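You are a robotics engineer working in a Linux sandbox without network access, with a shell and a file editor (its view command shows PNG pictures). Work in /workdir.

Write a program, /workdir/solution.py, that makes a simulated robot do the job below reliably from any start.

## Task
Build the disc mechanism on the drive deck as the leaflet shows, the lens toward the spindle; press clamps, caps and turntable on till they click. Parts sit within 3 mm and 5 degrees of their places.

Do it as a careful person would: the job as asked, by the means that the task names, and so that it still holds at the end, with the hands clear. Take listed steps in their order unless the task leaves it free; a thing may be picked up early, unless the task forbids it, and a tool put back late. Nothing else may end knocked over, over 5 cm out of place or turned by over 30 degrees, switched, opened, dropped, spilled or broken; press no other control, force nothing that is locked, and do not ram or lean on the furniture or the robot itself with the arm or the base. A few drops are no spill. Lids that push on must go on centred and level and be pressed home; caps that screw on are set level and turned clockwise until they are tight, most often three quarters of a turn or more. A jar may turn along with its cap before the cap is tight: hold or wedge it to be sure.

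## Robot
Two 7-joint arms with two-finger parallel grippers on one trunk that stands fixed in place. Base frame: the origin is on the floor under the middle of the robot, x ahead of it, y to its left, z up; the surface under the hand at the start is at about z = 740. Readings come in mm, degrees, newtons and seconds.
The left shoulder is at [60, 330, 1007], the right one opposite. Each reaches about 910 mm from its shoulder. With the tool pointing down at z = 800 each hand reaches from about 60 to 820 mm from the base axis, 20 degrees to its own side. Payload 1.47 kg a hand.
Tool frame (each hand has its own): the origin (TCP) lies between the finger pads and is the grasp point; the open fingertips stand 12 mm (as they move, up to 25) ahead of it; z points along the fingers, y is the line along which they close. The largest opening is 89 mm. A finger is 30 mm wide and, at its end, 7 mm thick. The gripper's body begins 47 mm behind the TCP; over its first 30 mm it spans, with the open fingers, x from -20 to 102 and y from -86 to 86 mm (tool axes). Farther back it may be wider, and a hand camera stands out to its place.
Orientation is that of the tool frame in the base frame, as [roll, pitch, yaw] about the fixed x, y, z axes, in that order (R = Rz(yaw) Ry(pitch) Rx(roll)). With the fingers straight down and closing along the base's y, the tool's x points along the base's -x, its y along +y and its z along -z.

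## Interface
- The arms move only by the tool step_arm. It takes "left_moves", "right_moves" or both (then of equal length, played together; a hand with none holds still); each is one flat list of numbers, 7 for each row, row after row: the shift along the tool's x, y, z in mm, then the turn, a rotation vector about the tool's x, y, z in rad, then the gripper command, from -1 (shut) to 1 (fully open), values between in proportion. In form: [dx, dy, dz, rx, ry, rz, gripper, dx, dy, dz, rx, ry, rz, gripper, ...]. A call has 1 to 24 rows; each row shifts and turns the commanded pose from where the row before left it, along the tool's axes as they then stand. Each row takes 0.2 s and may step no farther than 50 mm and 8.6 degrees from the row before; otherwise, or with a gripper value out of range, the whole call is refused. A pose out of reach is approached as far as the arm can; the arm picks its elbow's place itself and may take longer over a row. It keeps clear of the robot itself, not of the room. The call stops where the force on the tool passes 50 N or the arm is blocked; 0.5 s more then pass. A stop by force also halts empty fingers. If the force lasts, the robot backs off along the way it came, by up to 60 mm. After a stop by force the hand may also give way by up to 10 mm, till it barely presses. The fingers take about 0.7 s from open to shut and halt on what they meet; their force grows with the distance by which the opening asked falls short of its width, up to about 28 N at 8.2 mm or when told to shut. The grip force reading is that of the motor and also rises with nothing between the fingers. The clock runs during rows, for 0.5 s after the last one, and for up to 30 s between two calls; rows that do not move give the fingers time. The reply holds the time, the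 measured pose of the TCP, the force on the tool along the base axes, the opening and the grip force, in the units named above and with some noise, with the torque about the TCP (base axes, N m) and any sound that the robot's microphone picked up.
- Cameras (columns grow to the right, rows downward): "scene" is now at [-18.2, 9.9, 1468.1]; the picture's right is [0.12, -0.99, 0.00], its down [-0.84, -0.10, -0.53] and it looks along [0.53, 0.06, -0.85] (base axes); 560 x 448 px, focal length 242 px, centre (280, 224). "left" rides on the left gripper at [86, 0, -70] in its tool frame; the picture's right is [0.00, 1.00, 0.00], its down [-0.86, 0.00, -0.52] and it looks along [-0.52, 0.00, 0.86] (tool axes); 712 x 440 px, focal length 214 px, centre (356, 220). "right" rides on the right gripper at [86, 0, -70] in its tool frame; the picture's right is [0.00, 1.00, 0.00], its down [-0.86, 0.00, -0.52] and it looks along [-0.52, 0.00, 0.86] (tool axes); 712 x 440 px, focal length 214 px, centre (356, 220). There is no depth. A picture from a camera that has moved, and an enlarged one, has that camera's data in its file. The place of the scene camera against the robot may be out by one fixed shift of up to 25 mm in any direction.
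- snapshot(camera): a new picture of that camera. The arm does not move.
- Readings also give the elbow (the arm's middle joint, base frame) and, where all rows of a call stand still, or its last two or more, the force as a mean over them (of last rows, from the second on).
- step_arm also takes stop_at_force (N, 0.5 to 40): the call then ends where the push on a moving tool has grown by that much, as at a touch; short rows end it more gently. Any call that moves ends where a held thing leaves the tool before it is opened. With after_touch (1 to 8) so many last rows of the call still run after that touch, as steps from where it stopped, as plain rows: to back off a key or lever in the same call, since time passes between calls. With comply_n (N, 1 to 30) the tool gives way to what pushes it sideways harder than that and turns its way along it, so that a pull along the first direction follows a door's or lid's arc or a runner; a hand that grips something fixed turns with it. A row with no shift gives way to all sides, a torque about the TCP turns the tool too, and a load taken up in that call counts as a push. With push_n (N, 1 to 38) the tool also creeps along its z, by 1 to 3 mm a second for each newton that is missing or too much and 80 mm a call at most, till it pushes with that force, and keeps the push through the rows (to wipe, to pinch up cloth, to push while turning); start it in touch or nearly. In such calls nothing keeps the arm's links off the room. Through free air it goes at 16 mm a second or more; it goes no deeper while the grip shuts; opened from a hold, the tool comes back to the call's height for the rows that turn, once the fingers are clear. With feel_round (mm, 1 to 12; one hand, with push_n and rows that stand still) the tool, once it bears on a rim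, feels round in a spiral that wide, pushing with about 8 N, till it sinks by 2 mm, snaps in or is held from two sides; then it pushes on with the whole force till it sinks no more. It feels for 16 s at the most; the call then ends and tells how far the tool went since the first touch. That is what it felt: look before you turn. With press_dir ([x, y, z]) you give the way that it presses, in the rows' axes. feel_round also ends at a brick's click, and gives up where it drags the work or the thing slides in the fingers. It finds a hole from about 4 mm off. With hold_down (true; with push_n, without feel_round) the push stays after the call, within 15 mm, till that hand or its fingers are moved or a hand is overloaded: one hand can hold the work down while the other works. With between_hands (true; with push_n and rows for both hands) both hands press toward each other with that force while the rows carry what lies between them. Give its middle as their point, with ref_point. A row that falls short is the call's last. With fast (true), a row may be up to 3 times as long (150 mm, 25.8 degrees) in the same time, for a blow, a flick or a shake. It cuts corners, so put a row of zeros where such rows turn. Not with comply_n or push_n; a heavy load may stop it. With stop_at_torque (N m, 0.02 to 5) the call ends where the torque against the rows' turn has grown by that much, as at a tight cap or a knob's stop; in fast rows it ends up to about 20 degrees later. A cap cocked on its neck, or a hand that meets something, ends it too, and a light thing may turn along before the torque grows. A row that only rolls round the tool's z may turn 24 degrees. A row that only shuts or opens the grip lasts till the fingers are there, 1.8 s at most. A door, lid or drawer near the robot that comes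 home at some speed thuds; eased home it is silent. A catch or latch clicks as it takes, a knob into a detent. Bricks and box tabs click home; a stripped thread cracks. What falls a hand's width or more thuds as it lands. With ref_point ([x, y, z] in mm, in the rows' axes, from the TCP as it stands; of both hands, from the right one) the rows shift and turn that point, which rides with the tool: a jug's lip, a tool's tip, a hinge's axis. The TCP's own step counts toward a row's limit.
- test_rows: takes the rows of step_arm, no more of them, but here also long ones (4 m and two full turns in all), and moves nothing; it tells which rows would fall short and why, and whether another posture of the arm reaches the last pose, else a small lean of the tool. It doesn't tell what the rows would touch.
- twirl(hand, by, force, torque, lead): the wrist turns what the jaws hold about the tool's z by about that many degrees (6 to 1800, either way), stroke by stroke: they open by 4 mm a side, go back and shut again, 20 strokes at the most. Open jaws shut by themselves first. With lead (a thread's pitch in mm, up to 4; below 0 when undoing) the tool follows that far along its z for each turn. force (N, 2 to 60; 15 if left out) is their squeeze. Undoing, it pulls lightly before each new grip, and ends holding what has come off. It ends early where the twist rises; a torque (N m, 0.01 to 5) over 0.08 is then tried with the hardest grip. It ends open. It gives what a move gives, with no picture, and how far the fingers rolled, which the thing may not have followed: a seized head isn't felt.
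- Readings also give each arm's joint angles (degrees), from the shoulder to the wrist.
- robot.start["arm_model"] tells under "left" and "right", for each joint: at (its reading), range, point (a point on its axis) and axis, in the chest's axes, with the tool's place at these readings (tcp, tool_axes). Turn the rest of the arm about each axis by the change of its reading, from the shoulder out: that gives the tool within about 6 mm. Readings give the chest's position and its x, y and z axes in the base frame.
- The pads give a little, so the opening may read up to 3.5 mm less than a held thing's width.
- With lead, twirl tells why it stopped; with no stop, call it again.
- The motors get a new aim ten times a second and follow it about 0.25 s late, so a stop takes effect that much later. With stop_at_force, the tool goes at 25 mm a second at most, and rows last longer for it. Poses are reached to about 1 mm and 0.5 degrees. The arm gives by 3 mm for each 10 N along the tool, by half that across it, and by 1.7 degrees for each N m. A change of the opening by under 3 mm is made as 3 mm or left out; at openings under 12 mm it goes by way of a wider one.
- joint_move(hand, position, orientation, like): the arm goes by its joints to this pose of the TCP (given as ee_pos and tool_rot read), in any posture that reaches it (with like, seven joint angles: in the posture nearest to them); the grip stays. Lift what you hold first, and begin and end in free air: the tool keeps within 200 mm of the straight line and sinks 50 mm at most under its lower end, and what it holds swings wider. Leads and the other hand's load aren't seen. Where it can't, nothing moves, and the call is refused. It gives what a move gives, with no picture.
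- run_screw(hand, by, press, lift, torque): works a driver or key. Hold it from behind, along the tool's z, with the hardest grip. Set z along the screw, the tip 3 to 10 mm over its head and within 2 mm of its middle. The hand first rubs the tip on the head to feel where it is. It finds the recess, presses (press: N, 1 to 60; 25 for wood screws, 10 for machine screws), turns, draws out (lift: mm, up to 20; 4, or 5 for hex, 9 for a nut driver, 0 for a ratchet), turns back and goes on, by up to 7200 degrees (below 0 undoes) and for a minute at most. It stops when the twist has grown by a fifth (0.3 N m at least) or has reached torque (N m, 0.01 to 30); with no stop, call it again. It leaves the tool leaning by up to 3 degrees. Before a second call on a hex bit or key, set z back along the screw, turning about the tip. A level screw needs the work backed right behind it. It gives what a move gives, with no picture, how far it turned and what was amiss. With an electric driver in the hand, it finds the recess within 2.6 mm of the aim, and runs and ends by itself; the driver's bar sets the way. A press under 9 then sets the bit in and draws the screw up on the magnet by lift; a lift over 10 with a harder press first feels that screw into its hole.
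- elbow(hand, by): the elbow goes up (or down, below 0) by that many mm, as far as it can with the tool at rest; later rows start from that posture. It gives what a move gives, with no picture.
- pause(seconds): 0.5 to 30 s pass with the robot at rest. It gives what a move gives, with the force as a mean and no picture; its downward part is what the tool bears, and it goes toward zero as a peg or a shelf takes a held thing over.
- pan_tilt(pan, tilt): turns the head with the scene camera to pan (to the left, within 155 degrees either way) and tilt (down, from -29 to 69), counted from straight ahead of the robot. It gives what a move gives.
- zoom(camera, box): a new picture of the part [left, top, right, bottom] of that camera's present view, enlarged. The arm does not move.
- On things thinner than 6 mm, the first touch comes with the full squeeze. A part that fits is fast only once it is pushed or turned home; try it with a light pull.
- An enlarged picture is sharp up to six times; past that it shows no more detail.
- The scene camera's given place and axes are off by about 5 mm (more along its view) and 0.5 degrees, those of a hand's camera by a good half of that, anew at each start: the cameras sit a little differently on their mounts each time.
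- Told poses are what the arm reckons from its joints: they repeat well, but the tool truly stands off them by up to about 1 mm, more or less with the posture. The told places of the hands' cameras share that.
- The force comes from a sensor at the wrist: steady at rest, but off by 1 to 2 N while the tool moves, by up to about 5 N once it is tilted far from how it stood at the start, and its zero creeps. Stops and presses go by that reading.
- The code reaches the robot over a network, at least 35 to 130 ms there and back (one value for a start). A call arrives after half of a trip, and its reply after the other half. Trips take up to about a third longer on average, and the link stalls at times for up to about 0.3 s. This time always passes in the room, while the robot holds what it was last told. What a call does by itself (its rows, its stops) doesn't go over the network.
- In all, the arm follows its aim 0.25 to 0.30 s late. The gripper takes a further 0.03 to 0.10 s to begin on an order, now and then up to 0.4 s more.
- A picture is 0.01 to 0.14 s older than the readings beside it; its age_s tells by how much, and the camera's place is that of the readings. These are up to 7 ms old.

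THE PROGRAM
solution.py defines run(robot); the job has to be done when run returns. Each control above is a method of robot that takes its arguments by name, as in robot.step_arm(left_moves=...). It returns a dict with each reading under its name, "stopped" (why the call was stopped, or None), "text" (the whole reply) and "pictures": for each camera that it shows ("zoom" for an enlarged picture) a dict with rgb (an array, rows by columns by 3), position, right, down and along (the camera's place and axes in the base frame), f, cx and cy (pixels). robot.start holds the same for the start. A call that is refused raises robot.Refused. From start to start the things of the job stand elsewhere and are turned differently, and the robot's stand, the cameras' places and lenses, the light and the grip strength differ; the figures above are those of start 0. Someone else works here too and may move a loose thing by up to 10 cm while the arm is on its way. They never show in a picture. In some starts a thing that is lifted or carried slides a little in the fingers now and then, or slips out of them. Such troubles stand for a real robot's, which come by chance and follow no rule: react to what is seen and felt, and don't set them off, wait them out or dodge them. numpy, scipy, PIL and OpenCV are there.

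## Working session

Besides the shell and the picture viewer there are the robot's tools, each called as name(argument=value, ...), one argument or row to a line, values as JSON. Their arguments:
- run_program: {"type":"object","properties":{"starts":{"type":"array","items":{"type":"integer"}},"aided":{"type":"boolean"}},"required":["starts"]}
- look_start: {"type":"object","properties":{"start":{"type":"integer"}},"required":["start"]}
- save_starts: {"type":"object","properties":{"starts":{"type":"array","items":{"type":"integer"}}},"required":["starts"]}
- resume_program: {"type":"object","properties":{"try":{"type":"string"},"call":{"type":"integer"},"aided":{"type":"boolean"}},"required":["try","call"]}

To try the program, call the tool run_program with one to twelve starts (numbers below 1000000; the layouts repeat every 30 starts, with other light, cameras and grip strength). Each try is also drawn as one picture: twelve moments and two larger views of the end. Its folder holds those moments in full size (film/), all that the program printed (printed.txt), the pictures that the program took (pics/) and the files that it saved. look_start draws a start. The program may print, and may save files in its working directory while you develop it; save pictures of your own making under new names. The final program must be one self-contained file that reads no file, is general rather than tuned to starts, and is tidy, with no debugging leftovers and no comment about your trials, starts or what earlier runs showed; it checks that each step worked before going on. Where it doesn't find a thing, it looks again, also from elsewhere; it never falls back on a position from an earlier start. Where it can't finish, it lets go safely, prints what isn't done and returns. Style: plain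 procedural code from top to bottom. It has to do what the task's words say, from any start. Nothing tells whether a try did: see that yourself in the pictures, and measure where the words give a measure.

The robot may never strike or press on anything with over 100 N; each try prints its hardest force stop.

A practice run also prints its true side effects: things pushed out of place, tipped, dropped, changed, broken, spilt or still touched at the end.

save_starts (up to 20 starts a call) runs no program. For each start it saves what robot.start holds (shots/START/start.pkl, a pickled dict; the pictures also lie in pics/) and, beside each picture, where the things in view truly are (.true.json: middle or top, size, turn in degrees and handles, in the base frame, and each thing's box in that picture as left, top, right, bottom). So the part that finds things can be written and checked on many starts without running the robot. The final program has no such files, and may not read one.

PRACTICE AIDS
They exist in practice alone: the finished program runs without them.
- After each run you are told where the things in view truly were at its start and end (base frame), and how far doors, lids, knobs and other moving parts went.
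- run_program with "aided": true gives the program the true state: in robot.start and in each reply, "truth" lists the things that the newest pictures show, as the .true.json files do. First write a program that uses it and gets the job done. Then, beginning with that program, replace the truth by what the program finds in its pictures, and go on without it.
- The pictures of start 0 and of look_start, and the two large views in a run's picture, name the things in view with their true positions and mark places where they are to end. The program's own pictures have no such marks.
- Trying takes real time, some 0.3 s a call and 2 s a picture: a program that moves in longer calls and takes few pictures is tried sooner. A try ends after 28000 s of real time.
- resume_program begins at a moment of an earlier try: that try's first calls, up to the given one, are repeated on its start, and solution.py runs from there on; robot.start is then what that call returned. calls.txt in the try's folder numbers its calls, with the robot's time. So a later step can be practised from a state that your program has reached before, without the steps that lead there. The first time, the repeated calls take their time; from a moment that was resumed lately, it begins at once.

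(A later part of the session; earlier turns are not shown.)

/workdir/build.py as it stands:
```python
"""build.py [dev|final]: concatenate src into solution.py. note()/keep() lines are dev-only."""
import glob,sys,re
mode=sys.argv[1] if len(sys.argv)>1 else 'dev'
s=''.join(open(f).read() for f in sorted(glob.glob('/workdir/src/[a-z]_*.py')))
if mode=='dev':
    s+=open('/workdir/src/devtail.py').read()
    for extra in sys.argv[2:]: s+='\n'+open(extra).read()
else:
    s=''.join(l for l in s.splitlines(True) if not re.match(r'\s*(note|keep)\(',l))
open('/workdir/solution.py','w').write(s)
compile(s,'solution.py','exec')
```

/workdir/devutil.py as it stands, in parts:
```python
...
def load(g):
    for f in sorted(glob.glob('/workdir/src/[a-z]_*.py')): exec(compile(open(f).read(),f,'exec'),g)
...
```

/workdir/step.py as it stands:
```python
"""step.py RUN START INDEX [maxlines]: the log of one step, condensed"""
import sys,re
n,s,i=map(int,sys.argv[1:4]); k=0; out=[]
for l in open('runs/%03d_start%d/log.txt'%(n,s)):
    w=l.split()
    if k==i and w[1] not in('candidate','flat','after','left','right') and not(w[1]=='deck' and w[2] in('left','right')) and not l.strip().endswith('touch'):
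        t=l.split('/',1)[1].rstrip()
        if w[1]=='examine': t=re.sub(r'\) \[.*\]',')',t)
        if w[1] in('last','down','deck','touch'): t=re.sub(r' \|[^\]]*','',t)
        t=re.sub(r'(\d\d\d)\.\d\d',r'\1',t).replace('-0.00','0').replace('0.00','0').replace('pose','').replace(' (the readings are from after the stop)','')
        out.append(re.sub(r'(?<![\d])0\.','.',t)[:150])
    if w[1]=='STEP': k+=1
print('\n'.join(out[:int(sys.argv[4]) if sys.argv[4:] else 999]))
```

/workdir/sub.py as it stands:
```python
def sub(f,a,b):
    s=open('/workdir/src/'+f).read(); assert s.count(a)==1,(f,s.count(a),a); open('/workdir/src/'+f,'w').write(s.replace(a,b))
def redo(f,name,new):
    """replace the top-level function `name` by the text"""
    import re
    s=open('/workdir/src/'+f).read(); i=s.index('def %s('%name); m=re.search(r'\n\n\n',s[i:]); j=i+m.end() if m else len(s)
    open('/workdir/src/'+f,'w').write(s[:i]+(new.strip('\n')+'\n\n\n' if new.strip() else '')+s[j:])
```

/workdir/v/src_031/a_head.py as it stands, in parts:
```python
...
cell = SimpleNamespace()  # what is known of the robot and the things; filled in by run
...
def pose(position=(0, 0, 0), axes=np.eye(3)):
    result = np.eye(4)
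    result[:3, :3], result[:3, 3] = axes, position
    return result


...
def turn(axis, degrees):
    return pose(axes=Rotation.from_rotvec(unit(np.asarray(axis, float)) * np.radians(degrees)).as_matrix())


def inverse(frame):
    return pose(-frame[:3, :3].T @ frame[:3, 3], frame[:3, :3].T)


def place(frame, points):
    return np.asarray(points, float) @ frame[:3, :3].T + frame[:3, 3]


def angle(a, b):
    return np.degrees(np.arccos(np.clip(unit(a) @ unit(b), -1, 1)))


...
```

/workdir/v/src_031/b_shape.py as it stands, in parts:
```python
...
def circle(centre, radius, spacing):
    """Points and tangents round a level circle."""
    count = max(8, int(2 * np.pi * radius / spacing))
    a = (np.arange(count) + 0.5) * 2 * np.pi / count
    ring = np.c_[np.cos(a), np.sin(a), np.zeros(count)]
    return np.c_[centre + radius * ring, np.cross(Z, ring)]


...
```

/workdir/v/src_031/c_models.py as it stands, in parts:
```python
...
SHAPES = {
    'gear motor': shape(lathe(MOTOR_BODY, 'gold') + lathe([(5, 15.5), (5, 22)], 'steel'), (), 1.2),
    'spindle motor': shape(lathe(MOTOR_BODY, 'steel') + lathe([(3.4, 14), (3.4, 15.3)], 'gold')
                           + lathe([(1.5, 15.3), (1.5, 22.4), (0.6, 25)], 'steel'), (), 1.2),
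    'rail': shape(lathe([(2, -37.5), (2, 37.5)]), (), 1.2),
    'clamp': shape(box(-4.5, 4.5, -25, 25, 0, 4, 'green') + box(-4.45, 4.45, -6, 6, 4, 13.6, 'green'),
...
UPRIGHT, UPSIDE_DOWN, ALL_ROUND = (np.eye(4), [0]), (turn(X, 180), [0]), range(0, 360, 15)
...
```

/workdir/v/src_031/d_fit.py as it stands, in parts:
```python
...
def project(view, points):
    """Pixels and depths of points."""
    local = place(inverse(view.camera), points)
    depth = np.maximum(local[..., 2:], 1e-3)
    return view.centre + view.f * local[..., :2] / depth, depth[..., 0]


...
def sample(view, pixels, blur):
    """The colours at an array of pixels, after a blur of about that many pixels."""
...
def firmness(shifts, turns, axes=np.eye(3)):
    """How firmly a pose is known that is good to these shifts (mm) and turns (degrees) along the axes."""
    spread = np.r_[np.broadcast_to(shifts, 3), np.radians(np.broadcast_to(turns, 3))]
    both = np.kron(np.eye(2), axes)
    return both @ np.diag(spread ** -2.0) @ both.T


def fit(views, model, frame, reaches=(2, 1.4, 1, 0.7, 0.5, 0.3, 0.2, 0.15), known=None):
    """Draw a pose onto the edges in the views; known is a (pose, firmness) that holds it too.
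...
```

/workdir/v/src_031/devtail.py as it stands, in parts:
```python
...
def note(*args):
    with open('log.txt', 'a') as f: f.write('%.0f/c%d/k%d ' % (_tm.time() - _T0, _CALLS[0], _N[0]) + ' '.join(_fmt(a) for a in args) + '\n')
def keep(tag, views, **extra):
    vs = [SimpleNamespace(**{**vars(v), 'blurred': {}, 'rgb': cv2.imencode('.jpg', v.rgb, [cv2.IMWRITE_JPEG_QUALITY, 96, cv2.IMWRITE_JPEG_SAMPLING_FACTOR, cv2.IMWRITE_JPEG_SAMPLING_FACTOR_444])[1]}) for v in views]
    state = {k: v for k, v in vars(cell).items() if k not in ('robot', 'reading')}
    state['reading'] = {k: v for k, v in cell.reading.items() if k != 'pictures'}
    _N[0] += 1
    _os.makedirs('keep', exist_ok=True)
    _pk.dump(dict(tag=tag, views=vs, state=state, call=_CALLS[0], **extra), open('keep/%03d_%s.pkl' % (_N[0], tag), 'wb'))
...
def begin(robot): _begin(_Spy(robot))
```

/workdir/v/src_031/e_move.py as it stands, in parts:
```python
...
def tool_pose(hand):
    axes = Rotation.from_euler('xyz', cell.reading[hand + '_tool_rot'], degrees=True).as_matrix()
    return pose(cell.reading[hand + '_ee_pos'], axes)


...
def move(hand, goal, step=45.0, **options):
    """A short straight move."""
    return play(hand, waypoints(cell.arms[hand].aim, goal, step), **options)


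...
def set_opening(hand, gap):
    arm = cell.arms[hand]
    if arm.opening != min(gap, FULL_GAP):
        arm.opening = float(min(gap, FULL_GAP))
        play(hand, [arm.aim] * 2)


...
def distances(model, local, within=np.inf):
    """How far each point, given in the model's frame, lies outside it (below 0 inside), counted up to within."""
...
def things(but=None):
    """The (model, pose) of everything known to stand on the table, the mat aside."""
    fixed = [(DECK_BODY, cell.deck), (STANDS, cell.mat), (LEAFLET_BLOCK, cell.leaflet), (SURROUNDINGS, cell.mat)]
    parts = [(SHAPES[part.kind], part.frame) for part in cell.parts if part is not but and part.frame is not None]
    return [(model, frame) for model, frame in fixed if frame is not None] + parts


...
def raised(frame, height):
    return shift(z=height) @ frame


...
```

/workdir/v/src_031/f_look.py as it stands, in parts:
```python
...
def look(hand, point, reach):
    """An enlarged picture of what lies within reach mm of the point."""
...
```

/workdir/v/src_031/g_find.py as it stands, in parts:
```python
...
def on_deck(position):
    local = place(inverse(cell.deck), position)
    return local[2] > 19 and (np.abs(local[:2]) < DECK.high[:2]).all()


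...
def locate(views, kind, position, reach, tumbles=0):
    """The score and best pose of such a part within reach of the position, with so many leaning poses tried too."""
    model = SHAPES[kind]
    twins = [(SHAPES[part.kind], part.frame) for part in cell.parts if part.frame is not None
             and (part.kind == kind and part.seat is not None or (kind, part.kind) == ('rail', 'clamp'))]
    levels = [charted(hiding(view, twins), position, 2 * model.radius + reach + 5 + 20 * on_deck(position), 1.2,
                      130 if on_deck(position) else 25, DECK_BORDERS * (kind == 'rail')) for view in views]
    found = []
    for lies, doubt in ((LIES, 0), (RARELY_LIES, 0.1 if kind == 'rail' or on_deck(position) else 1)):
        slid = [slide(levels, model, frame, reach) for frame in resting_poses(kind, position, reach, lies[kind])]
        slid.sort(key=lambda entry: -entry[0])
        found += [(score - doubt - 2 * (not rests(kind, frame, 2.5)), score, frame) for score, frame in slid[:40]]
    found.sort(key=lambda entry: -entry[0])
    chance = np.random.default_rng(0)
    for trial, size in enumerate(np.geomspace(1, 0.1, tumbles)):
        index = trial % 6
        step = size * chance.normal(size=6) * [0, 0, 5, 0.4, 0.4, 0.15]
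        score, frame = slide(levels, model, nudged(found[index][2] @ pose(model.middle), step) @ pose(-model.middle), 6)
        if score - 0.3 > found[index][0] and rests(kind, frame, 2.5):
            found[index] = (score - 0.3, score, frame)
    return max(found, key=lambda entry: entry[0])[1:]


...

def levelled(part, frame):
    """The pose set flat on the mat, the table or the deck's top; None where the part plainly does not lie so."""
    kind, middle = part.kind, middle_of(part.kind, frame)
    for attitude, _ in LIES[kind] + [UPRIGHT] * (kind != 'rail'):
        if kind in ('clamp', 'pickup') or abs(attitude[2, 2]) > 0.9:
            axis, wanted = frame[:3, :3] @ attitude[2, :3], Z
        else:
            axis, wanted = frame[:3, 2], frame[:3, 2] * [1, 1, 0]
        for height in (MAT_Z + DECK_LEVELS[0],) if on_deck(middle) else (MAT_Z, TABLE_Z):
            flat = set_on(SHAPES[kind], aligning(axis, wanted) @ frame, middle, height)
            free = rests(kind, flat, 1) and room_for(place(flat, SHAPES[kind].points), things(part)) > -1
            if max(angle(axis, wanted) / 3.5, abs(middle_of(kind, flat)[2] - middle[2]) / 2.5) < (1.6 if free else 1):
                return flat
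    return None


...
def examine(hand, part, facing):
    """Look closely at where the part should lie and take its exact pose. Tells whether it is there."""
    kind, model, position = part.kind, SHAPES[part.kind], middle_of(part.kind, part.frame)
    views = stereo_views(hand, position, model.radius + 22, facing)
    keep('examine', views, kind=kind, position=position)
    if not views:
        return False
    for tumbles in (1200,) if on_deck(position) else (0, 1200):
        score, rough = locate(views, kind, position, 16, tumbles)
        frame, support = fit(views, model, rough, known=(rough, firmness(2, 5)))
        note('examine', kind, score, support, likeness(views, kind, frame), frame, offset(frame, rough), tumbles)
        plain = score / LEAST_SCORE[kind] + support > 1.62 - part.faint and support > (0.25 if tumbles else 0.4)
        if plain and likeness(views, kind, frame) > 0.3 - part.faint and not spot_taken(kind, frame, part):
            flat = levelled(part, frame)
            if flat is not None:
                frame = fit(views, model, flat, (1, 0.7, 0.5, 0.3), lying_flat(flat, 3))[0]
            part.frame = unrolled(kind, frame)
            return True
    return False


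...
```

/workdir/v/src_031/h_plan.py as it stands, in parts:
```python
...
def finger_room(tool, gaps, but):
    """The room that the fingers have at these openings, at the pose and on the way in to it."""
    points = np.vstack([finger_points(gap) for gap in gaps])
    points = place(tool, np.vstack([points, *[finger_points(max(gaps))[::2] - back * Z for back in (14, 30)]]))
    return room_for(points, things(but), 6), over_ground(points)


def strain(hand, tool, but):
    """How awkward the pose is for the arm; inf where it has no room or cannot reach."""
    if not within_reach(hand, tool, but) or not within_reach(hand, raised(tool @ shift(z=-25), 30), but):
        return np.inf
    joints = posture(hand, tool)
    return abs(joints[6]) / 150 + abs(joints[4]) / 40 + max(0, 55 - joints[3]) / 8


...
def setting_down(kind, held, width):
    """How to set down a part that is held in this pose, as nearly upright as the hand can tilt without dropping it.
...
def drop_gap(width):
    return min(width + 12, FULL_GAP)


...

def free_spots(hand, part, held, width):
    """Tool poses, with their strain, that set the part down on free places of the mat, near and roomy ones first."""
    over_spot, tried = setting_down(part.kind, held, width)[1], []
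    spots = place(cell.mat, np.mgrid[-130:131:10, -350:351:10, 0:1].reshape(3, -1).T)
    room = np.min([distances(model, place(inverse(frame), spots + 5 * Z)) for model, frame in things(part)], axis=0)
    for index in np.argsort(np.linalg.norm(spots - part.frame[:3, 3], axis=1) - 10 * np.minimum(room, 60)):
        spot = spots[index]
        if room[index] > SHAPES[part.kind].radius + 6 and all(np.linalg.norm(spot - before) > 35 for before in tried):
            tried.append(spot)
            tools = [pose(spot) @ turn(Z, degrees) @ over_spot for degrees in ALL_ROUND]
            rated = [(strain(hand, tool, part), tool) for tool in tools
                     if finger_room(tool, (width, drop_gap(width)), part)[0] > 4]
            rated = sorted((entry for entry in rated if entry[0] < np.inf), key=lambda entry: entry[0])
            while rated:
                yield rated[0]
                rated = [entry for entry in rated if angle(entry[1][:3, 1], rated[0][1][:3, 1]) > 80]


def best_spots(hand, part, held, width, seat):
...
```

```bash
cd /workdir && sleep 20; cat v/q3a.txt v/q3b.txt | python3 -c "
import sys,collections
rows=[l.split() for l in sys.stdin]
cnt=collections.Counter()
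for r in rows:
    k=r[2]; e=[(int(x.split(':')[0]),*map(float,x.split(':')[1].split('/'))) for x in r[3:]]
    e.sort(key=lambda x:-x[1])
    if e[0][1]<2: continue
    cnt[k]+=1
    if k=='cap':
        st=[x for x in e if x[0]<2]; ly=[x for x in e if x[0]==2]
        if ly and st and ly[0][1]>st[0][1]-0.9: print(*r)
    elif len(e)>1 and e[0][1]-e[1][1]<1.3: print(*r)
print(cnt)
" | sort -k3,3 | cut -c1-130
```

```text
Counter({'clamp': 184, 'cap': 137, 'gear_motor': 94, 'pickup': 59, 'cream_gear': 45, 'white_gear': 45, 'spindle_motor': 44, 'turnt
019_start8 106 cap 0:5.5/0.29 1:5.0/0.28 2:6.4/0.65
025_start38 101 cap 0:6.1/0.33 1:5.6/0.35 2:6.7/0.69
026_start65 117 cap 0:5.2/0.33 1:4.8/0.36 2:6.1/0.67
026_start65 118 cap 0:5.8/0.37 1:5.6/0.30 2:6.4/0.58
026_start65 119 cap 0:5.9/0.38 1:5.6/0.30 2:6.1/0.61
026_start65 120 cap 0:5.7/0.35 1:5.5/0.33 2:6.1/0.56
026_start65 124 cap 0:5.0/0.29 1:4.9/0.28 2:6.5/0.57
024_start14 074 cream_gear 0:5.2/0.58 1:4.1/0.37 2:4.2/0.37
025_start37 062 cream_gear 0:6.5/0.55 1:5.4/0.37 2:5.5/0.44
024_start18 017 gear_motor 1:5.8/0.44 2:4.9/0.41
026_start48 017 gear_motor 1:5.3/0.68 2:5.2/0.54
024_start15 062 pickup 0:3.2/0.19 1:1.5/0.11 2:1.6/0.11 3:1.4/0.11 4:2.7/0.16 5:1.5/0.11
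026_start44 073 pickup 1:5.5/0.48 2:4.8/0.38
026_start44 204 pickup 0:0.7/0.25 1:2.5/0.27 2:2.5/0.30 3:1.5/0.27 4:1.7/0.22 5:1.8/0.22
026_start44 217 pickup 0:1.3/0.19 1:1.7/0.19 2:1.8/0.17 3:1.2/0.19 4:2.1/0.17 5:1.2/0.23
028_start44 002 pickup 0:1.9/0.23 1:2.1/0.16 2:1.9/0.18 3:2.1/0.15 4:3.5/0.23 5:2.2/0.16
028_start44 005 pickup 1:5.3/0.53 2:4.7/0.35
031_start73 070 pickup 0:3.0/0.33 1:2.1/0.17 2:2.1/0.16 3:2.7/0.18 4:3.0/0.23 5:2.6/0.19
024_start31 028 spindle_motor 0:5.1/0.53 2:4.3/0.42
025_start46 024 spindle_motor 0:4.7/0.78 2:3.7/0.78
025_start63 024 spindle_motor 0:4.3/0.77 2:3.0/0.22
026_start61 024 spindle_motor 0:5.3/0.75 2:4.2/0.35
031_start47 024 spindle_motor 0:4.5/0.80 2:3.2/0.21
031_start76 024 spindle_motor 0:4.6/0.82 2:3.7/0.86
```

```bash
cd /workdir && sed -n '743,764p' runs/031_start68/calls.txt | cut -c1-260; cat x2.py | head -30; cat resume.py; cat src/e_move.py
```

```text
743 1002.5 s step_arm
744 1004.2 s step_arm
745 1005.4 s joint_move
746 1008.5 s step_arm
747 1010.5 s step_arm
748 1011.3 s step_arm
749 1012.5 s step_arm
750 1013.9 s step_arm
751 1015.8 s step_arm
752 1017.8 s joint_move
753 1020.1 s joint_move
754 1022.3 s joint_move
755 1023.4 s pause
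756 1023.4 s zoom
757 1024.8 s step_arm
758 1025.9 s pause
759 1025.9 s zoom
760 1029.6 s step_arm
761 1031.7 s joint_move
762 1032.8 s pause
763 1032.8 s zoom
764 1032.9 s zoom

def restore_from(robot,f):
    begin(robot); d=_pk.load(open(f,'rb')); d['state'].pop('reading')
    vars(cell).update(d['state']); return d
def run(robot):
    d=restore_from(robot,'/workdir/runs/020_start18/keep/034_last.pkl')
    h='right'; arm=cell.arms[h]; arm.aim=tool_pose(h); arm.opening=0.0
    part=min((p for p in cell.parts if p.kind=='rail'),key=lambda p:np.linalg.norm(p.frame[:3,3]-arm.aim[:3,3]))
    move(h,raised(arm.aim,-25.5),5); let_go(h,87,Z)
    def truepose():
        r=cell.robot.snapshot(camera=h); r=cell.robot.snapshot(camera='scene') if not r.get('truth') else r
    for trial,P in enumerate([10,4,16]*5):
        if not examine(h,part,arm.aim):
            pos=part.frame[:3,3]; write_off(part); search_for(h,part,pos)
            if part.frame is None or not examine(h,part,arm.aim): break
        gs=[g for g in upright_grips('rail') if g.width==75 and g.cost==5]
        g=min(gs,key=lambda g:strain(h,part.frame@g.tool,part)); goal=part.frame@g.tool
        if finger_room(goal,(75,84),part)[0]<0.5: note('no room'); break
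        set_opening(h,84); travel(h,goal@shift(z=-20)); settle(h,goal@shift(z=-20)); f0=tool_force(h)[2]
        move(h,arm.aim@shift(z=19.8+0.3*P),5); f1=tool_force(h)[2]
        set_opening(h,0); f2=tool_force(h)[2]; z=tool_pose(h)[2,3]-goal[2,3]
        move(h,raised(goal,40),7)
        keep('x',[look(h,place(tool_pose(h),[0,y,15]),10) for y in (-34,34)])
        a=arm.aim; b=pose([470,-270,805])@turn(Z,heading(a)+180+40)@DOWN; n=0
        while n<8 and finger_gap(h)>70:
            swing(h,posture(h,b if n%2==0 else a)); n+=1
        note('TRIAL',P,f1-f0,f2-f0,z,'swings',n,'gap',finger_gap(h))
        keep('x',[look(h,place(tool_pose(h),[0,y,15]),10) for y in (-34,34)])
        if finger_gap(h)>70:
            move(h,raised(goal,0.5),5); let_go(h,87,Z)
"""resume.py RUN START STEPINDEX [extra.py]: build a solution that continues from the kept state before that step"""
import sys,subprocess
from devutil import *
n,s,i=map(int,sys.argv[1:4])
for f in keeps(n,s,'step'):
    d=pickle.load(open(f,'rb'))
    if sum(p.seat is not None for p in d['state']['parts'])==i: break
else: raise SystemExit('no such step')
open('x_resume.py','w').write(f'''
def restore_state(robot):
    begin(robot); d=_pk.load(open({f!r},'rb')); d['state'].pop('reading')
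    for h in HANDS: d['state']['arms'][h]=SimpleNamespace(**{{**vars(cell.arms[h]),**vars(d['state']['arms'][h])}})
    d['state']['parts']=[SimpleNamespace(**{{**vars(a),**vars(b)}}) for a,b in zip(cell.parts,d['state']['parts'])]
    vars(cell).update(d['state']); _CALLS[0]=d.get('call',0)
def run(robot):
    restore_state(robot); print(len(build(STEPS[{i}:{os.environ.get('END','')}])),'undone')
''')
subprocess.run(['python3','build.py','dev','x_resume.py']+sys.argv[4:]); print('try',os.path.basename(rdir(n,s)),'call',d.get('call'))
# ---------------------------------------------------------------- the arms

HANDS = ('left', 'right')
SIDE = {'left': 1, 'right': -1}
DOWN = turn(Y, 180)  # fingers straight down, camera toward the robot
FULL_GAP = 89.2
LEAST_GAP = 12.5  # smaller openings are reached only by way of a wider one
GIVE = 0.3  # mm by which the arm gives for each newton along the tool
READY = np.array([0.0, -35, 0, 135, 0, 80, 80])
PARKED = np.array([0.0, -62, 0, 125, 0, 117, 0])


def other(hand):
    return HANDS[1 - HANDS.index(hand)]


def arm_chain(hand, joints):
    """The tool's pose at these joint angles (rad), with a point on each joint's axis and the axis."""
    arm = cell.arms[hand]
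    chain, points, axes = arm.chest, [], []
    for point, axis, change in zip(arm.points, arm.axes, joints - arm.joints):
        points.append(place(chain, point))
        axes.append(chain[:3, :3] @ axis)
        about = cv2.Rodrigues(axis * change)[0]
        chain = chain @ pose(point - about @ point, about)
    return chain @ arm.tool, np.array(points), np.array(axes)


def from_shoulder(hand, position):
    return position - place(cell.arms[hand].chest, cell.arms[hand].points[0])


def posture(hand, tool):
    """Joint angles (degrees) with the elbow up that reach the pose well inside their ranges, or None."""
    upright = aligning(tool[:3, 2], -Z) @ tool
    toward = np.degrees(np.arctan2(*from_shoulder(hand, place(tool, [0, 0, -250]))[1::-1]))
    roll = SIDE[hand] * (heading(upright) - toward)
    joints = np.radians([-SIDE[hand] * toward, 20, 0, 105, 0, 55, (roll + 180) % 360 - 180])
    for _ in range(30):
        reached, points, axes = arm_chain(hand, joints)
        error = np.r_[offset(tool, reached) * [1, 1, 1, 300, 300, 300], -100 * joints[2]]
        if np.abs(error).max() < 0.01:
            joints = (np.degrees(joints) + 180) % 360 - 180
            inside = 20 < joints[3] < 178 and abs(joints[4]) < 110 and -80 < joints[5] < 150 and abs(joints[6]) < 163
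            return joints if inside else None
        slope = np.r_[np.cross(axes, reached[:3, 3] - points).T, 300 * axes.T, 100 * np.eye(7)[2:3]]
        step = np.linalg.solve(slope.T @ slope + 100 * np.eye(7), slope.T @ error)
        joints = joints + step * min(1, 0.5 / np.abs(step).max())
    return None


def tool_pose(hand):
    axes = Rotation.from_euler('xyz', cell.reading[hand + '_tool_rot'], degrees=True).as_matrix()
    return pose(cell.reading[hand + '_ee_pos'], axes)


def joint_angles(hand):
    return np.array(cell.reading[hand + '_joint angles'])


def finger_gap(hand):
    return cell.reading[hand + '_finger_gap']


def tool_force(hand):
    return np.array(cell.reading[hand + '_force'])


def waypoints(start, goal, step):
    """Poses a row apart on the straight way from the start to the goal."""
    whole = offset(goal, start)
    count = int(np.ceil(max(np.linalg.norm(whole[:3]) / step, np.linalg.norm(whole[3:]) / 0.13) - 1e-3))
    return [nudged(start, whole * (row + 1) / count) for row in range(count)]


def rows_through(hand, poses):
    arm, rows = cell.arms[hand], []
    for before, after in zip([arm.aim] + poses, poses):
        relative = inverse(before) @ after
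        rows += [*relative[:3, 3], *rotation_vector(relative[:3, :3]), 2 * arm.opening / FULL_GAP - 1]
    return {hand + '_moves': [float(value) for value in rows]}


def heed(reading):
    cell.reading = reading
    cell.clicked |= 'snap' in reading['text'] or 'click' in reading['text']


def hold_still():
    heed(cell.robot.pause(seconds=0.5))


def play(hand, poses, **options):
    """Take the tool through the poses. Tells whether it ran to the end without a stop."""
    arm = cell.arms[hand]
    for first in range(0, len(poses), 24):
        piece = poses[first:first + 24]
        heed(cell.robot.step_arm(**rows_through(hand, piece), **options))
        arm.aim = piece[-1]
        behind = np.linalg.norm(offset(tool_pose(hand), arm.aim).reshape(2, 3), axis=1) * [1, 100]
        if cell.reading['stopped'] or behind.max() > 3 + 2 * GIVE * np.linalg.norm(tool_force(hand)):
            arm.aim = tool_pose(hand)
            return False
    return True


def move(hand, goal, step=45.0, **options):
    """A short straight move."""
    return play(hand, waypoints(cell.arms[hand].aim, goal, step), **options)


def creep(hand, goal, slow):
    """A straight move, slow over so many last mm, that ends at a touch."""
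    aim = cell.arms[hand].aim
    near = pose(slow * unit(aim[:3, 3] - goal[:3, 3])) @ goal
    play(hand, waypoints(aim, near, 4) + waypoints(near, goal, 1), stop_at_force=6)


def set_opening(hand, gap):
    arm = cell.arms[hand]
    if arm.opening != min(gap, FULL_GAP):
        arm.opening = float(min(gap, FULL_GAP))
        play(hand, [arm.aim] * 2)


def settle(hand, goal):
    """Take out what the tool is still short of a pose that it has nearly reached. Tells whether it is there."""
    for _ in range(4):
        error = offset(goal, tool_pose(hand))
        if np.linalg.norm(error[:3] * [1, 1, 0.5]) < 0.3 and np.linalg.norm(error[3:]) < 0.008:
            break
        move(hand, nudged(cell.arms[hand].aim, error))
        if cell.reading['stopped']:
            return False
    return np.linalg.norm(offset(goal, tool_pose(hand))[:3]) < 2


def swing(hand, joints, halvings=2):
    """Go by the joints into this posture, in halves if that is refused. Tells whether the arm got there."""
    goal = arm_chain(hand, np.radians(joints))[0]
    angles = Rotation.from_matrix(goal[:3, :3]).as_euler('xyz', degrees=True).tolist()
    try:
        heed(cell.robot.joint_move(hand=hand, position=goal[:3, 3].tolist(), orientation=angles, like=joints.tolist()))
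    except cell.robot.Refused:
        halfway = (joint_angles(hand) + joints) / 2
        return halvings > 0 and swing(hand, halfway, halvings - 1) and swing(hand, joints, halvings - 1)
    arrived = not cell.reading['stopped'] and np.linalg.norm(tool_pose(hand)[:3, 3] - goal[:3, 3]) < 3
    cell.arms[hand].aim = goal if arrived else tool_pose(hand)
    return arrived


# ---------------------------------------------------------------- keeping clear

def surface_points(solids, spacing):
    """Points all over the faces of boxes."""
    found = []
    for s in solids:
        ticks = [np.linspace(a, b, int(np.ceil((b - a) / spacing)) + 1) for a, b in zip(s.low, s.high)]
        grid = np.stack(np.meshgrid(*ticks), -1).reshape(-1, 3)
        found.append(grid[((grid == s.low) | (grid == s.high)).any(1)])
    return np.vstack(found)


BODY_POINTS = surface_points(HAND_BODY + HAND_CAMERA, 12)


@lru_cache
def finger_points(gap):
    """Points on the fingers, closer together toward the tips, whose corners are rounded."""
    solids = finger_solids(gap)
    points = np.vstack([surface_points(solids[0:2] + solids[4:6], 3.5), surface_points(solids[2:4] + solids[6:8], 8)])
    corner = (np.abs(points[:, 0]) == 15) & (points[:, 2] == tip_ahead(gap))
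    points[corner] -= np.sign(points[corner]) * [0.9, 0, 0.9]
    return points


def distances(model, local, within=np.inf):
    """How far each point, given in the model's frame, lies outside it (below 0 inside), counted up to within."""
    near = ((model.bounds[:, 0] < local.max(0) + within) & (model.bounds[:, 1] > local.min(0) - within)).all(1)
    boxes, cones, local = model.boxes[near[:len(model.boxes)]], model.cones[near[len(model.boxes):]], local[:, None, :]
    beyond = np.maximum(boxes[:, 0] - local, local - boxes[:, 1])
    radial = np.linalg.norm(local[..., :2] - cones[:, :2], axis=2) - np.maximum(cones[:, 2], cones[:, 4])
    axial = np.maximum(cones[:, 3] - local[..., 2], local[..., 2] - cones[:, 5])
    beyond = np.concatenate([beyond, np.stack([radial, axial, np.full_like(axial, -1e3)], 2)], 1)
    return (np.linalg.norm(np.maximum(beyond, 0), axis=2) + np.minimum(beyond.max(2), 0)).min(1, initial=within)


def things(but=None):
    """The (model, pose) of everything known to stand on the table, the mat aside."""
    fixed = [(DECK_BODY, cell.deck), (STANDS, cell.mat), (LEAFLET_BLOCK, cell.leaflet), (SURROUNDINGS, cell.mat)]
    parts = [(SHAPES[part.kind], part.frame) for part in cell.parts if part is not but and part.frame is not None]
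    return [(model, frame) for model, frame in fixed if frame is not None] + parts


def room_for(points, obstacles, enough=20.0):
    """The least distance from the points to the obstacles, counted up to enough."""
    least, low, high = enough, points.min(0), points.max(0)
    for model, frame in obstacles:
        middle = place(frame, model.middle)
        if np.maximum(low - middle, middle - high).max() < model.radius + least:
            local = place(inverse(frame), points)
            near = local[((local > model.low - least - 1) & (local < model.high + least + 1)).all(1)]
            if len(near):
                least = min(least, distances(model, near, max(least, 0)).min())
    return least


def over_ground(points):
    """The least height of the points over the table, the mat and the deck's top."""
    grounds = [(model, frame) for model, frame in ((MAT_BLOCK, cell.mat), (DECK_TOP, cell.deck)) if frame is not None]
    return min(points[:, 2].min() - TABLE_Z, room_for(points, grounds, 100))


def link_points(hand, joints):
    """Points along the middle of the arm, from the shoulder to the hand."""
    tool, points, axes = arm_chain(hand, np.radians(joints))
    forearm = points[4] + axes[4] * ((points[3] - points[4]) @ axes[4])
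    corners = [points[1], points[3], forearm, points[5], place(tool, -220 * Z), place(tool, -60 * Z)]
    return np.vstack([np.linspace(a, b, 6) for a, b in zip(corners, corners[1:])])


def between_arms(hand, links, other_joints):
    return np.linalg.norm(links[:, None] - link_points(other(hand), other_joints), axis=2).min() - 150


def arm_room(hand, joints):
    """How much room the arm's links have in this posture, the other arm counted."""
    links = link_points(hand, joints)
    return min(over_ground(links) - 50, room_for(links[:-2], things(), 100) - 50,
               between_arms(hand, links, joint_angles(other(hand))))


def within_reach(hand, tool, but=None):
    """Whether the arm reaches the pose with its links and the hand's body clear of everything."""
    body, obstacles = place(tool, BODY_POINTS), things(but)
    if over_ground(body) < 8 or room_for(body, obstacles, 8) < 6:
        return False
    joints = posture(hand, tool)
    if joints is None:
        return False
    links = link_points(hand, joints)
    low = links[14:-5][links[14:-5, 2] < 1130]
    clear_of_trunk = (np.linalg.norm(low[:, :2] - links[0, :2], axis=1) > 150).all()
    return (clear_of_trunk and over_ground(links[:-5]) > 75 and room_for(links[:-5], obstacles, 75) > 70
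            and between_arms(hand, links, PARKED) > 40)


def raised(frame, height):
    return shift(z=height) @ frame


def swing_clear(hand, joints):
    """Swing into the posture high over the table, by way of another one where the arm has no room."""
    def clear(start, end, margin):
        needed = min(margin, arm_room(hand, start))
        for between in np.linspace(start, end, 16)[1:]:
            body = place(arm_chain(hand, np.radians(between))[0], BODY_POINTS[::5])
            if arm_room(hand, between) < needed or body[:, 2].min() < 900 or room_for(body, things(), 40) < 30:
                return False
        return True

    now = joint_angles(hand)
    if clear(now, joints, 25):
        return swing(hand, joints)
    chance = np.random.default_rng(0)
    for margin in np.linspace(20, -10, 2000):
        detour = now + chance.random() * (joints - now) + chance.normal(size=7) * [20, 20, 20, 12, 12, 10, 0]
        if clear(now, detour, margin) and clear(detour, joints, margin):
            return swing(hand, detour) and swing(hand, joints)
    return False


def travel(hand, goal):
    """Go up clear of everything, across, and down to the goal. Tells whether the tool got there."""
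    arm = cell.arms[hand]
    park(other(hand))
    if arm.parked and not swing_clear(hand, READY):
        return False
    arm.parked = False
    points = np.vstack([BODY_POINTS, finger_points(round(finger_gap(hand)))[::5]])
    if arm.holds:
        points = np.vstack([points, place(arm.grip, SHAPES[arm.holds.kind].points[::3])])
    obstacles = things(arm.holds)

    def clear(joints):
        swept = place(arm_chain(hand, np.radians(joints))[0], points)
        return over_ground(swept) > 25 and room_for(swept, obstacles, 12) > 11 and arm_room(hand, joints) > 15

    for floor in MAT_Z + np.array([32, 55, 76, 110, 150, 200]):
        start, end = [raised(frame, max(0, floor - place(frame, points)[:, 2].min())) for frame in (arm.aim, goal)]
        first, last = posture(hand, start), posture(hand, end)
        if first is not None and last is not None and all(map(clear, np.linspace(first, last, 20))):
            return move(hand, start) and swing(hand, last) and move(hand, goal, 25, stop_at_force=15)
    if np.abs(joint_angles(hand) - READY).max() < 5:
        return False
    toward = arm_chain(hand, np.radians(READY))[0][:3, 3] - arm.aim[:3, 3]
    return (move(hand, raised(arm.aim, max(0, 900 - arm.aim[2, 3]))) and move(hand, pose(0.3 * toward) @ arm.aim)
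            and swing_clear(hand, READY) and travel(hand, goal))


def park(hand):
    """Fold the arm back over its shoulder."""
    arm = cell.arms[hand]
    if not arm.parked:
        move(hand, raised(arm.aim, max(0, 900 - arm.aim[2, 3])))
        arm.parked = swing_clear(hand, np.r_[PARKED[:6], joint_angles(hand)[6]])
```

```bash
cd /workdir && export OMP_NUM_THREADS=1 OPENBLAS_NUM_THREADS=1 && cat > x3.py <<'E'

def restore_from(robot,f):
    begin(robot); d=_pk.load(open(f,'rb')); d['state'].pop('reading')
    vars(cell).update(d['state']); return d
def run(robot):
    d=restore_from(robot,'/workdir/runs/031_start68/keep/116_deck.pkl')
    h='left'; arm=cell.arms[h]; arm.aim=tool_pose(h); arm.opening=0.0
    p=np.array([305.,206,754])
    vs=[look(h,p,25)]
    move(h,raised(arm.aim,0.7)); set_opening(h,25); vs.append(look(h,p,25))
    move(h,raised(arm.aim,32),10)
    for _ in range(4):
        vs.append(look(h,p,40)); cell.robot.pause(seconds=2)
    keep('x',vs)
E
python3 build.py dev x3.py
```

```text
(no output)
```

resume_program(
  try="031_start68",
  call=749,
)

```text
start 68: the program ran to its end; ended at 1034 s after 13 calls; force stops 0; side effects: none; picture: runs/032_start68/film.png
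truly, at the start (base frame, mm): drive deck middle [436.0, 138.0, 777.0], turned 85.0 degrees; silver spindle motor middle [289.0, -298.0, 760.0], turned 7.0 degrees; gold gear motor middle [256.0, 59.0, 755.0], turned 48.0 degrees; gold gear motor middle [264.0, -253.0, 759.0], turned 164.0 degrees; large cream gear middle [365.0, 392.0, 755.0], turned 83.0 degrees; white gear middle [466.0, 410.0, 755.0], turned 59.0 degrees; orange gear middle [337.0, 336.0, 755.0], turned 84.0 degrees; small blue gear middle [504.0, 333.0, 755.0], turned 69.0 degrees; steel guide rail middle [330.0, -150.0, 750.0], turned 9.0 degrees; steel guide rail middle [520.0, -312.0, 750.0], turned -68.0 degrees; laser pickup middle [422.0, -286.0, 757.0], turned -38.0 degrees; red gear cap middle [247.0, 235.0, 746.0], turned -52.0 degrees; red gear cap middle [539.0, 413.0, 754.0], turned -142.0 degrees; green rail clamp middle [265.0, -104.0, 752.0], turned -5.0 degrees; green rail clamp middle [332.0, -18.0, 752.0], turned 95.0 degrees; black turntable middle [295.0, 444.0, 755.0], turned -55.0 degrees
truly, at the end (base frame, mm): drive deck middle [436.0, 138.0, 777.0], turned 85.0 degrees; silver spindle motor middle [446.0, 139.0, 780.0], turned -13.0 degrees; gold gear motor middle [406.0, 227.0, 779.0], turned -125.0 degrees; gold gear motor middle [474.0, 46.0, 779.0], turned 173.0 degrees; large cream gear middle [423.0, 66.0, 791.0], turned 33.0 degrees; white gear middle [403.0, 202.0, 791.0], turned 39.0 degrees; orange gear middle [468.0, 67.0, 791.0], turned 17.0 degrees; small blue gear middle [403.0, 103.0, 791.0], turned 19.0 degrees; steel guide rail middle [472.0, 199.0, 780.0], turned -95.0 degrees; steel guide rail middle [431.0, 202.0, 780.0], turned -95.0 degrees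; laser pickup middle [451.0, 201.0, 783.0], turned 85.0 degrees; red gear cap middle [306.0, 206.0, 754.0], turned -56.0 degrees; red gear cap middle [424.0, 67.0, 805.0], turned 168.0 degrees; green rail clamp middle [449.0, 167.0, 789.0], turned 85.0 degrees; green rail clamp middle [454.0, 234.0, 790.0], turned -95.0 degrees; black turntable middle [295.0, 444.0, 755.0], turned -55.0 degrees
```

```bash
cd /workdir && cat > solution.py <<'E'
def run(robot):
    for _ in range(6):
        r=robot.snapshot(camera='scene')
        print(r['clock'],r['left_ee_pos'],r['right_ee_pos'],[t for t in r.get('truth',[]) if 'red' in str(t)])
        robot.pause(seconds=1.5)
E
```

```text
(no output)
```

resume_program(
  try="031_start68",
  call=755,
  aided=true,
)

```text
start 68: the program crashed; ended at 1031 s after 1 calls; force stops 0; side effects: none; picture: runs/033_start68/film.png
truly, at the start (base frame, mm): drive deck middle [436.0, 138.0, 777.0], turned 85.0 degrees; silver spindle motor middle [289.0, -298.0, 760.0], turned 7.0 degrees; gold gear motor middle [256.0, 59.0, 755.0], turned 48.0 degrees; gold gear motor middle [264.0, -253.0, 759.0], turned 164.0 degrees; large cream gear middle [365.0, 392.0, 755.0], turned 83.0 degrees; white gear middle [466.0, 410.0, 755.0], turned 59.0 degrees; orange gear middle [337.0, 336.0, 755.0], turned 84.0 degrees; small blue gear middle [504.0, 333.0, 755.0], turned 69.0 degrees; steel guide rail middle [330.0, -150.0, 750.0], turned 9.0 degrees; steel guide rail middle [520.0, -312.0, 750.0], turned -68.0 degrees; laser pickup middle [422.0, -286.0, 757.0], turned -38.0 degrees; red gear cap middle [247.0, 235.0, 746.0], turned -52.0 degrees; red gear cap middle [539.0, 413.0, 754.0], turned -142.0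 degrees; green rail clamp middle [265.0, -104.0, 752.0], turned -5.0 degrees; green rail clamp middle [332.0, -18.0, 752.0], turned 95.0 degrees; black turntable middle [295.0, 444.0, 755.0], turned -55.0 degrees
truly, at the end (base frame, mm): drive deck middle [436.0, 138.0, 777.0], turned 85.0 degrees; silver spindle motor middle [446.0, 139.0, 780.0], turned -13.0 degrees; gold gear motor middle [406.0, 227.0, 779.0], turned -125.0 degrees; gold gear motor middle [474.0, 46.0, 779.0], turned 173.0 degrees; large cream gear middle [423.0, 66.0, 791.0], turned 33.0 degrees; white gear middle [403.0, 202.0, 791.0], turned 39.0 degrees; orange gear middle [468.0, 67.0, 791.0], turned 17.0 degrees; small blue gear middle [403.0, 103.0, 791.0], turned 19.0 degrees; steel guide rail middle [431.0, 202.0, 780.0], turned -95.0 degrees; laser pickup middle [451.0, 201.0, 783.0], turned 85.0 degrees; red gear cap middle [306.0, 206.0, 754.0], turned -56.0 degrees; red gear cap middle [424.0, 67.0, 805.0], turned 168.0 degrees; green rail clamp middle [449.0, 167.0, 789.0], turned 85.0 degrees; green rail clamp middle [454.0, 234.0, 790.0], turned -95.0 degrees; black turntable middle [295.0, 444.0, 755.0], turned -55.0 degrees; pale grey work mat middle [428.0, 60.0, 750.0], turned -93.0 degrees
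Traceback (most recent call last):
  File "solution.py", line 4, in run
    print(r['clock'],r['left_ee_pos'],r['right_ee_pos'],[t for t in r.get('truth',[]) if 'red' in str(t)])
          ~^^^^^^^^^
KeyError: 'clock'
```

```bash
cd /workdir && export OMP_NUM_THREADS=1 OPENBLAS_NUM_THREADS=1 && python3 - <<'E'
from sub import *
sub('g_find',"0.1 if kind == 'rail' or on_deck(position) else 1","0.1 if kind == 'rail' or len(views) > 1 else 1")
sub('g_find','''def levelled(part, frame):''','''def right_end_up(views, kind, frame):
    """The pose, for a cap on end turned over if need be: only its lower end has a dark hole."""
    if kind != 'cap' or abs(frame[2, 2]) < 0.8:
        return frame
    model = SHAPES[kind]
    turned = frame @ pose(model.middle) @ turn(X, 180) @ pose(-model.middle)
    hole_up, hole_down = (turned, frame) if frame[2, 2] > 0 else (frame, turned)
    rings = [place(hole_up, circle(np.zeros(3), radius, 1)[:, :3]) for radius in (1, 3.8)]
    hole, face = [np.median([sample(view, project(view, ring)[0], 1)[:, 0] for view in views]) for ring in rings]
    note('hole', hole / face)
    return hole_up if hole < 0.7 * face else hole_down


def levelled(part, frame):''')
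sub('g_find','''        frame, support = fit(views, model, rough, known=(rough, firmness(2, 5)))
''','''        rough = right_end_up(views, kind, rough)
        frame, support = fit(views, model, rough, known=(rough, firmness(2, 5)))
''')
redo('h_plan','free_spots','''def free_spots(hand, part, held, width):
    """Tool poses, with their strain, that set the part down on the mat: best near, with room and far from the edge."""
    over_spot, tried = setting_down(part.kind, held, width)[1], []
    grid = np.mgrid[-130:131:10, -350:351:10, 0:1].reshape(3, -1).T
    spots, risk = place(cell.mat, grid), 3 * np.maximum(-50 - grid[:, 0], 0)
    room = np.min([distances(model, place(inverse(frame), spots + 5 * Z)) for model, frame in things(part)], axis=0)
    for index in np.argsort(np.linalg.norm(spots - part.frame[:3, 3], axis=1) - 10 * np.minimum(room, 60) + risk):
        spot = spots[index]
        if room[index] > SHAPES[part.kind].radius + 6 and all(np.linalg.norm(spot - before) > 35 for before in tried):
            tried.append(spot)
            tools = [pose(spot) @ turn(Z, degrees) @ over_spot for degrees in ALL_ROUND]
            rated = [(strain(hand, tool, part), tool) for tool in tools
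                     if finger_room(tool, (width, drop_gap(width)), part)[0] > 4]
            rated = sorted((entry for entry in rated if entry[0] < np.inf), key=lambda entry: entry[0])
            while rated:
                yield rated[0]
                rated = [entry for entry in rated if angle(entry[1][:3, 1], rated[0][1][:3, 1]) > 80]
''')
E
python3 build.py dev; python3 step.py 31 47 4 200 | cut -c1-150
```

```text
c237/k36 examine rail 5.75 .59 1.00 ([639 -212 756] z[.30 -.94 .17] h-72.0) 0
c237/k36 examine rail 6.28 .62 1.00 ([638 -207 755] z[-.30 .94 -.17] h-75.3) 1200
c237/k36 planned []
c237/k36 plan right 4.63 12.50 True ([637 -204 774] z[.05 -.17 -.98] h107.7)
c242/k36 last look .76 [.60 -.57 0]
c247/k37 down [.05 1.27 5.14] [-.50 -.70 .40]
c254/k38 examine rail 4.76 .67 1.00 ([637 -207 756] z[.30 -.94 .19] h-72.0) 0
c254/k38 planned []
c254/k38 plan right 7.46 12.50 True ([636 -203 775] z[.06 -.18 -.98] h-72.2)
c258/k38 last look .77 [.42 -.46 0]
c263/k39 down [-.68 .71 4.72] [-.40 -.80 .40]
c270/k40 examine rail 6.12 .60 1.00 ([638 -208 756] z[.30 -.94 .17] h-72.0) 0
c270/k40 planned []
c270/k40 plan right 13.03 12.50 True ([637 -204 775] z[.05 -.17 -.98] h107.7)
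c274/k40 last look .78 [.37 -.54 0]
c279/k41 down [.20 .51 4.78] [-1.60 -1.10 5.50]
c291/k42 examine rail 4.88 .68 1.00 ([638 -207 756] z[.30 -.94 .19] h-72.0) 0
c291/k42 planned []
c291/k42 plan right 15.26 12.50 True ([636 -203 777] z[.06 -.18 -.98] h-72.3)
c295/k42 last look .72 [.30 -.43 0]
c297/k43 down [-.22 .30 2.87] [-2.70 -.70 4.80]
c305/k44 examine rail 5.63 .56 1.00 ([640 -212 756] z[.30 -.94 .18] h-72.0) 0
c305/k44 examine rail 6.54 .62 1.00 ([638 -207 755] z[-.30 .94 -.17] h-35.4) 1200
c305/k44 planned []
c305/k44 plan right 18.30 12.50 True ([635 -199 773] z[.05 -.17 -.98] h107.7)
c309/k44 last look .75 [.48 -.30 0]
c314/k45 down [-.22 1.29 6.41] [-.70 -.40 0]
c321/k46 examine rail 4.85 .69 1.00 ([638 -207 756] z[.30 -.94 .18] h-72.0) 0
c321/k46 planned []
c321/k46 plan right 21.86 12.50 True ([637 -204 775] z[.06 -.18 -.98] h-72.3)
c325/k46 last look .73 [.32 -.44 0]
c330/k47 down [.15 .94 4.81] [-1.10 -.70 -.20]
c337/k48 examine rail 5.79 .58 1.00 ([639 -210 756] z[.30 -.94 .17] h-72.0) 0
c337/k48 planned []
c337/k48 plan right 26.83 12.50 True ([638 -206 776] z[.05 -.16 -.99] h107.7)
c340/k48 last look .63 [.25 .29 0]
c343/k49 down [.92 .49 2.74] [-1.60 -.60 4.50]
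c355/k50 examine rail 4.83 .66 1.00 ([637 -207 756] z[.30 -.94 .18] h-72.0) 0
c355/k50 planned []
c355/k50 plan right 29.00 12.50 True ([633 -194 773] z[.06 -.17 -.98] h-72.2)
c360/k50 last look .75 [.35 -.18 0]
c365/k51 down [-.47 1.05 6.51] [-.70 -.40 -.60]
c372/k52 examine rail 5.95 .59 1.00 ([638 -207 756] z[.30 -.94 .17] h-72.0) 0
c372/k52 planned []
c372/k52 plan right 33.43 12.50 True ([637 -204 774] z[.05 -.16 -.98] h107.7)
c376/k52 last look .76 [.44 -1.06 0]
c381/k53 down [.49 1.03 4.96] [0 -.10 -.50]
c388/k54 examine rail 4.76 .66 1.00 ([638 -207 756] z[.30 -.94 .18] h-72.0) 0
c388/k54 planned []
c388/k54 plan right 35.66 12.50 True ([636 -203 777] z[.06 -.18 -.98] h-72.2)
c391/k54 last look .74 [.34 -.63 0]
c396/k55 down [.72 1.49 2.97] [-.80 -.20 -.40]
c403/k56 examine rail 5.98 .60 1.00 ([638 -208 756] z[.30 -.94 .18] h-72.0) 0
c403/k56 planned []
c403/k56 plan left 40.47 12.50 False ([628 -176 773] z[.05 -.17 -.98] h107.7)
c411/k56 last look .76 [.76 -.17 0]
c413/k57 down [-1.19 1.41 .65] [.60 .20 .10]
c418/k57 bearing 5.80 [.45 -2.00 -4.80 | -.06 .19 .02]
c419/k57 gripped 0 22.10 [-.20 3.20 7.90] [-.29 .81 1.35 | -.09 -.03 .07]
c453/k66 searched rail ([638 -209 757] z[.25 -.94 .21] h-75.0)
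c463/k67 examine rail 5.53 .61 1.00 ([639 -211 756] z[.29 -.94 .17] h-71.9) 0
c463/k67 examine rail 6.39 .66 1.00 ([638 -208 755] z[.29 -.94 .17] h-6.3) 1200
c463/k67 planned []
c463/k67 plan right 39.89 12.50 True ([636 -200 773] z[.05 -.17 -.98] h107.1)
c468/k67 last look .78 [.45 -.80 0]
c473/k68 down [.13 1.34 6.40] [-.80 0 0]
c480/k69 examine rail 4.67 .59 1.00 ([638 -207 754] z[.30 -.94 .15] h-72.0) 0
c480/k69 planned []
c480/k69 plan right 40.61 12.50 True ([637 -202 773] z[.05 -.14 -.99] h-72.1)
c484/k69 last look .77 [-.03 -.06 0]
c486/k70 down [-.46 .49 6.03] [-.20 .10 -.50]
c493/k71 examine rail 5.61 .62 1.00 ([638 -208 755] z[.29 -.94 .18] h-71.9) 0
c493/k71 planned []
c493/k71 plan right 47.23 12.50 True ([637 -204 776] z[.05 -.17 -.98] h107.1)
c497/k71 last look .76 [.64 -.58 0]
c502/k72 down [-.05 .30 3.25] [-.30 .10 -.80]
c509/k73 examine rail 4.53 .59 1.00 ([638 -207 755] z[.28 -.94 .20] h-75.1) 0
c509/k73 planned []
c509/k73 plan right 48.77 12.50 True ([635 -199 773] z[.06 -.19 -.98] h-73.2)
c513/k73 last look .86 [.66 -.26 0]
c515/k74 down [-.07 1.01 6.78] [-.60 -.10 -.20]
c527/k75 examine rail 5.61 .61 1.00 ([639 -210 756] z[.29 -.94 .17] h-71.9) 0
c527/k75 planned []
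c527/k75 plan right 52.63 12.50 True ([638 -207 775] z[.05 -.17 -.98] h107.1)
c532/k75 last look .72 [.42 .35 0]
c534/k76 down [.21 .83 4.78] [-.70 .20 -.50]
c541/k77 examine rail 4.93 .58 1.00 ([638 -207 756] z[.28 -.94 .21] h-75.0) 0
c541/k77 planned []
c541/k77 plan left 39.55 12.50 False ([630 -181 773] z[.06 -.20 -.98] h-73.5)
c549/k77 last look .72 [1.05 -.56 0]
c554/k78 down [-.49 .25 .64] [1.10 -.20 1.40]
c558/k78 bearing 5.10 [.19 -.64 -3.13 | .10 .03 0]
c559/k78 gripped 4.10 25.50 [-.60 2.60 5.60] [-.29 .55 .14 | .08 -.08 .44]
c560/k78   !call 560 step_arm stopped in row 4 (left hand): the held thing left the tool
c563/k78   !call 563 step_arm None left hand out of reach, approached as far as the arm can: row 2 (row 2: the arm is stretched; short by 25.0 mm and 
c571/k79 examine rail 4.55 .68 1.00 ([640 -207 755] z[.21 -.96 .17] h-77.9) 0
c571/k79 planned []
c571/k79 plan right 56.29 12.50 True ([640 -206 775] z[.04 -.17 -.98] h-77.5)
c575/k79 last look .86 [.29 -.42 0]
c580/k80 down [-.22 .96 5.04] [-1.60 .20 .10]
c587/k81 examine rail 5.51 .55 1.00 ([641 -212 756] z[.21 -.96 .16] h-78.1) 0
c587/k81 examine rail 6.30 .60 1.00 ([640 -208 755] z[.21 -.96 .16] h-14.4) 1200
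c587/k81 planned []
c587/k81 plan right 60.38 12.50 True ([640 -204 776] z[.04 -.16 -.99] h102.6)
c591/k81 last look .83 [.49 -.41 0]
c596/k82 down [-.14 1.00 3.30] [-1.40 -.10 -.70]
c608/k83 examine rail 4.65 .64 1.00 ([641 -210 756] z[.22 -.96 .17] h-78.1) 0
c608/k83 planned []
c608/k83 plan right 61.25 87 False ([633 -209 774] z[-.22 -.22 -.95] h10.0)
c612/k83 last look .80 [-.86 1.35 0]
c617/k84 down [.29 .11 1.82] [-2.10 -.20 1.80]
c624/k85 examine rail 4.49 .69 1.00 ([640 -207 755] z[.22 -.96 .17] h-78.1) 0
c624/k85 planned []
c624/k85 plan right 64.75 12.50 True ([639 -203 778] z[.04 -.17 -.99] h-77.4)
c628/k85 last look .78 [.56 -.48 0]
c633/k86 down [.52 .50 1.74] [-1.80 1.10 1.50]
c634/k86 gripped 4.10 26.10 [-1.40 -1.30 1.90] [.42 .10 1.14 | -.10 .38 -.07]
c641/k86 deck .74 [-.30 .01 -.10]
c646/k87 lowered [.03 .28 -.45 | -.02 -.39 .43] [-1.40 -1.10 2.30]
c651/k87 deck .73 [.29 -.02 -.25]
c651/k88 rail .63 [0 0] .55 -.10
c651/k88 STEP rail TrueTraceback (most recent call last):
  File "<stdin>", line 2, in <module>
  File "/workdir/sub.py", line 2, in sub
    s=open('/workdir/src/'+f).read(); assert s.count(a)==1,(f,s.count(a),a); open('/workdir/src/'+f,'w').write(s.replace(a,b))
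      ~~~~^^^^^^^^^^^^^^^^^^^
FileNotFoundError: [Errno 2] No such file or directory: '/workdir/src/g_find'
```

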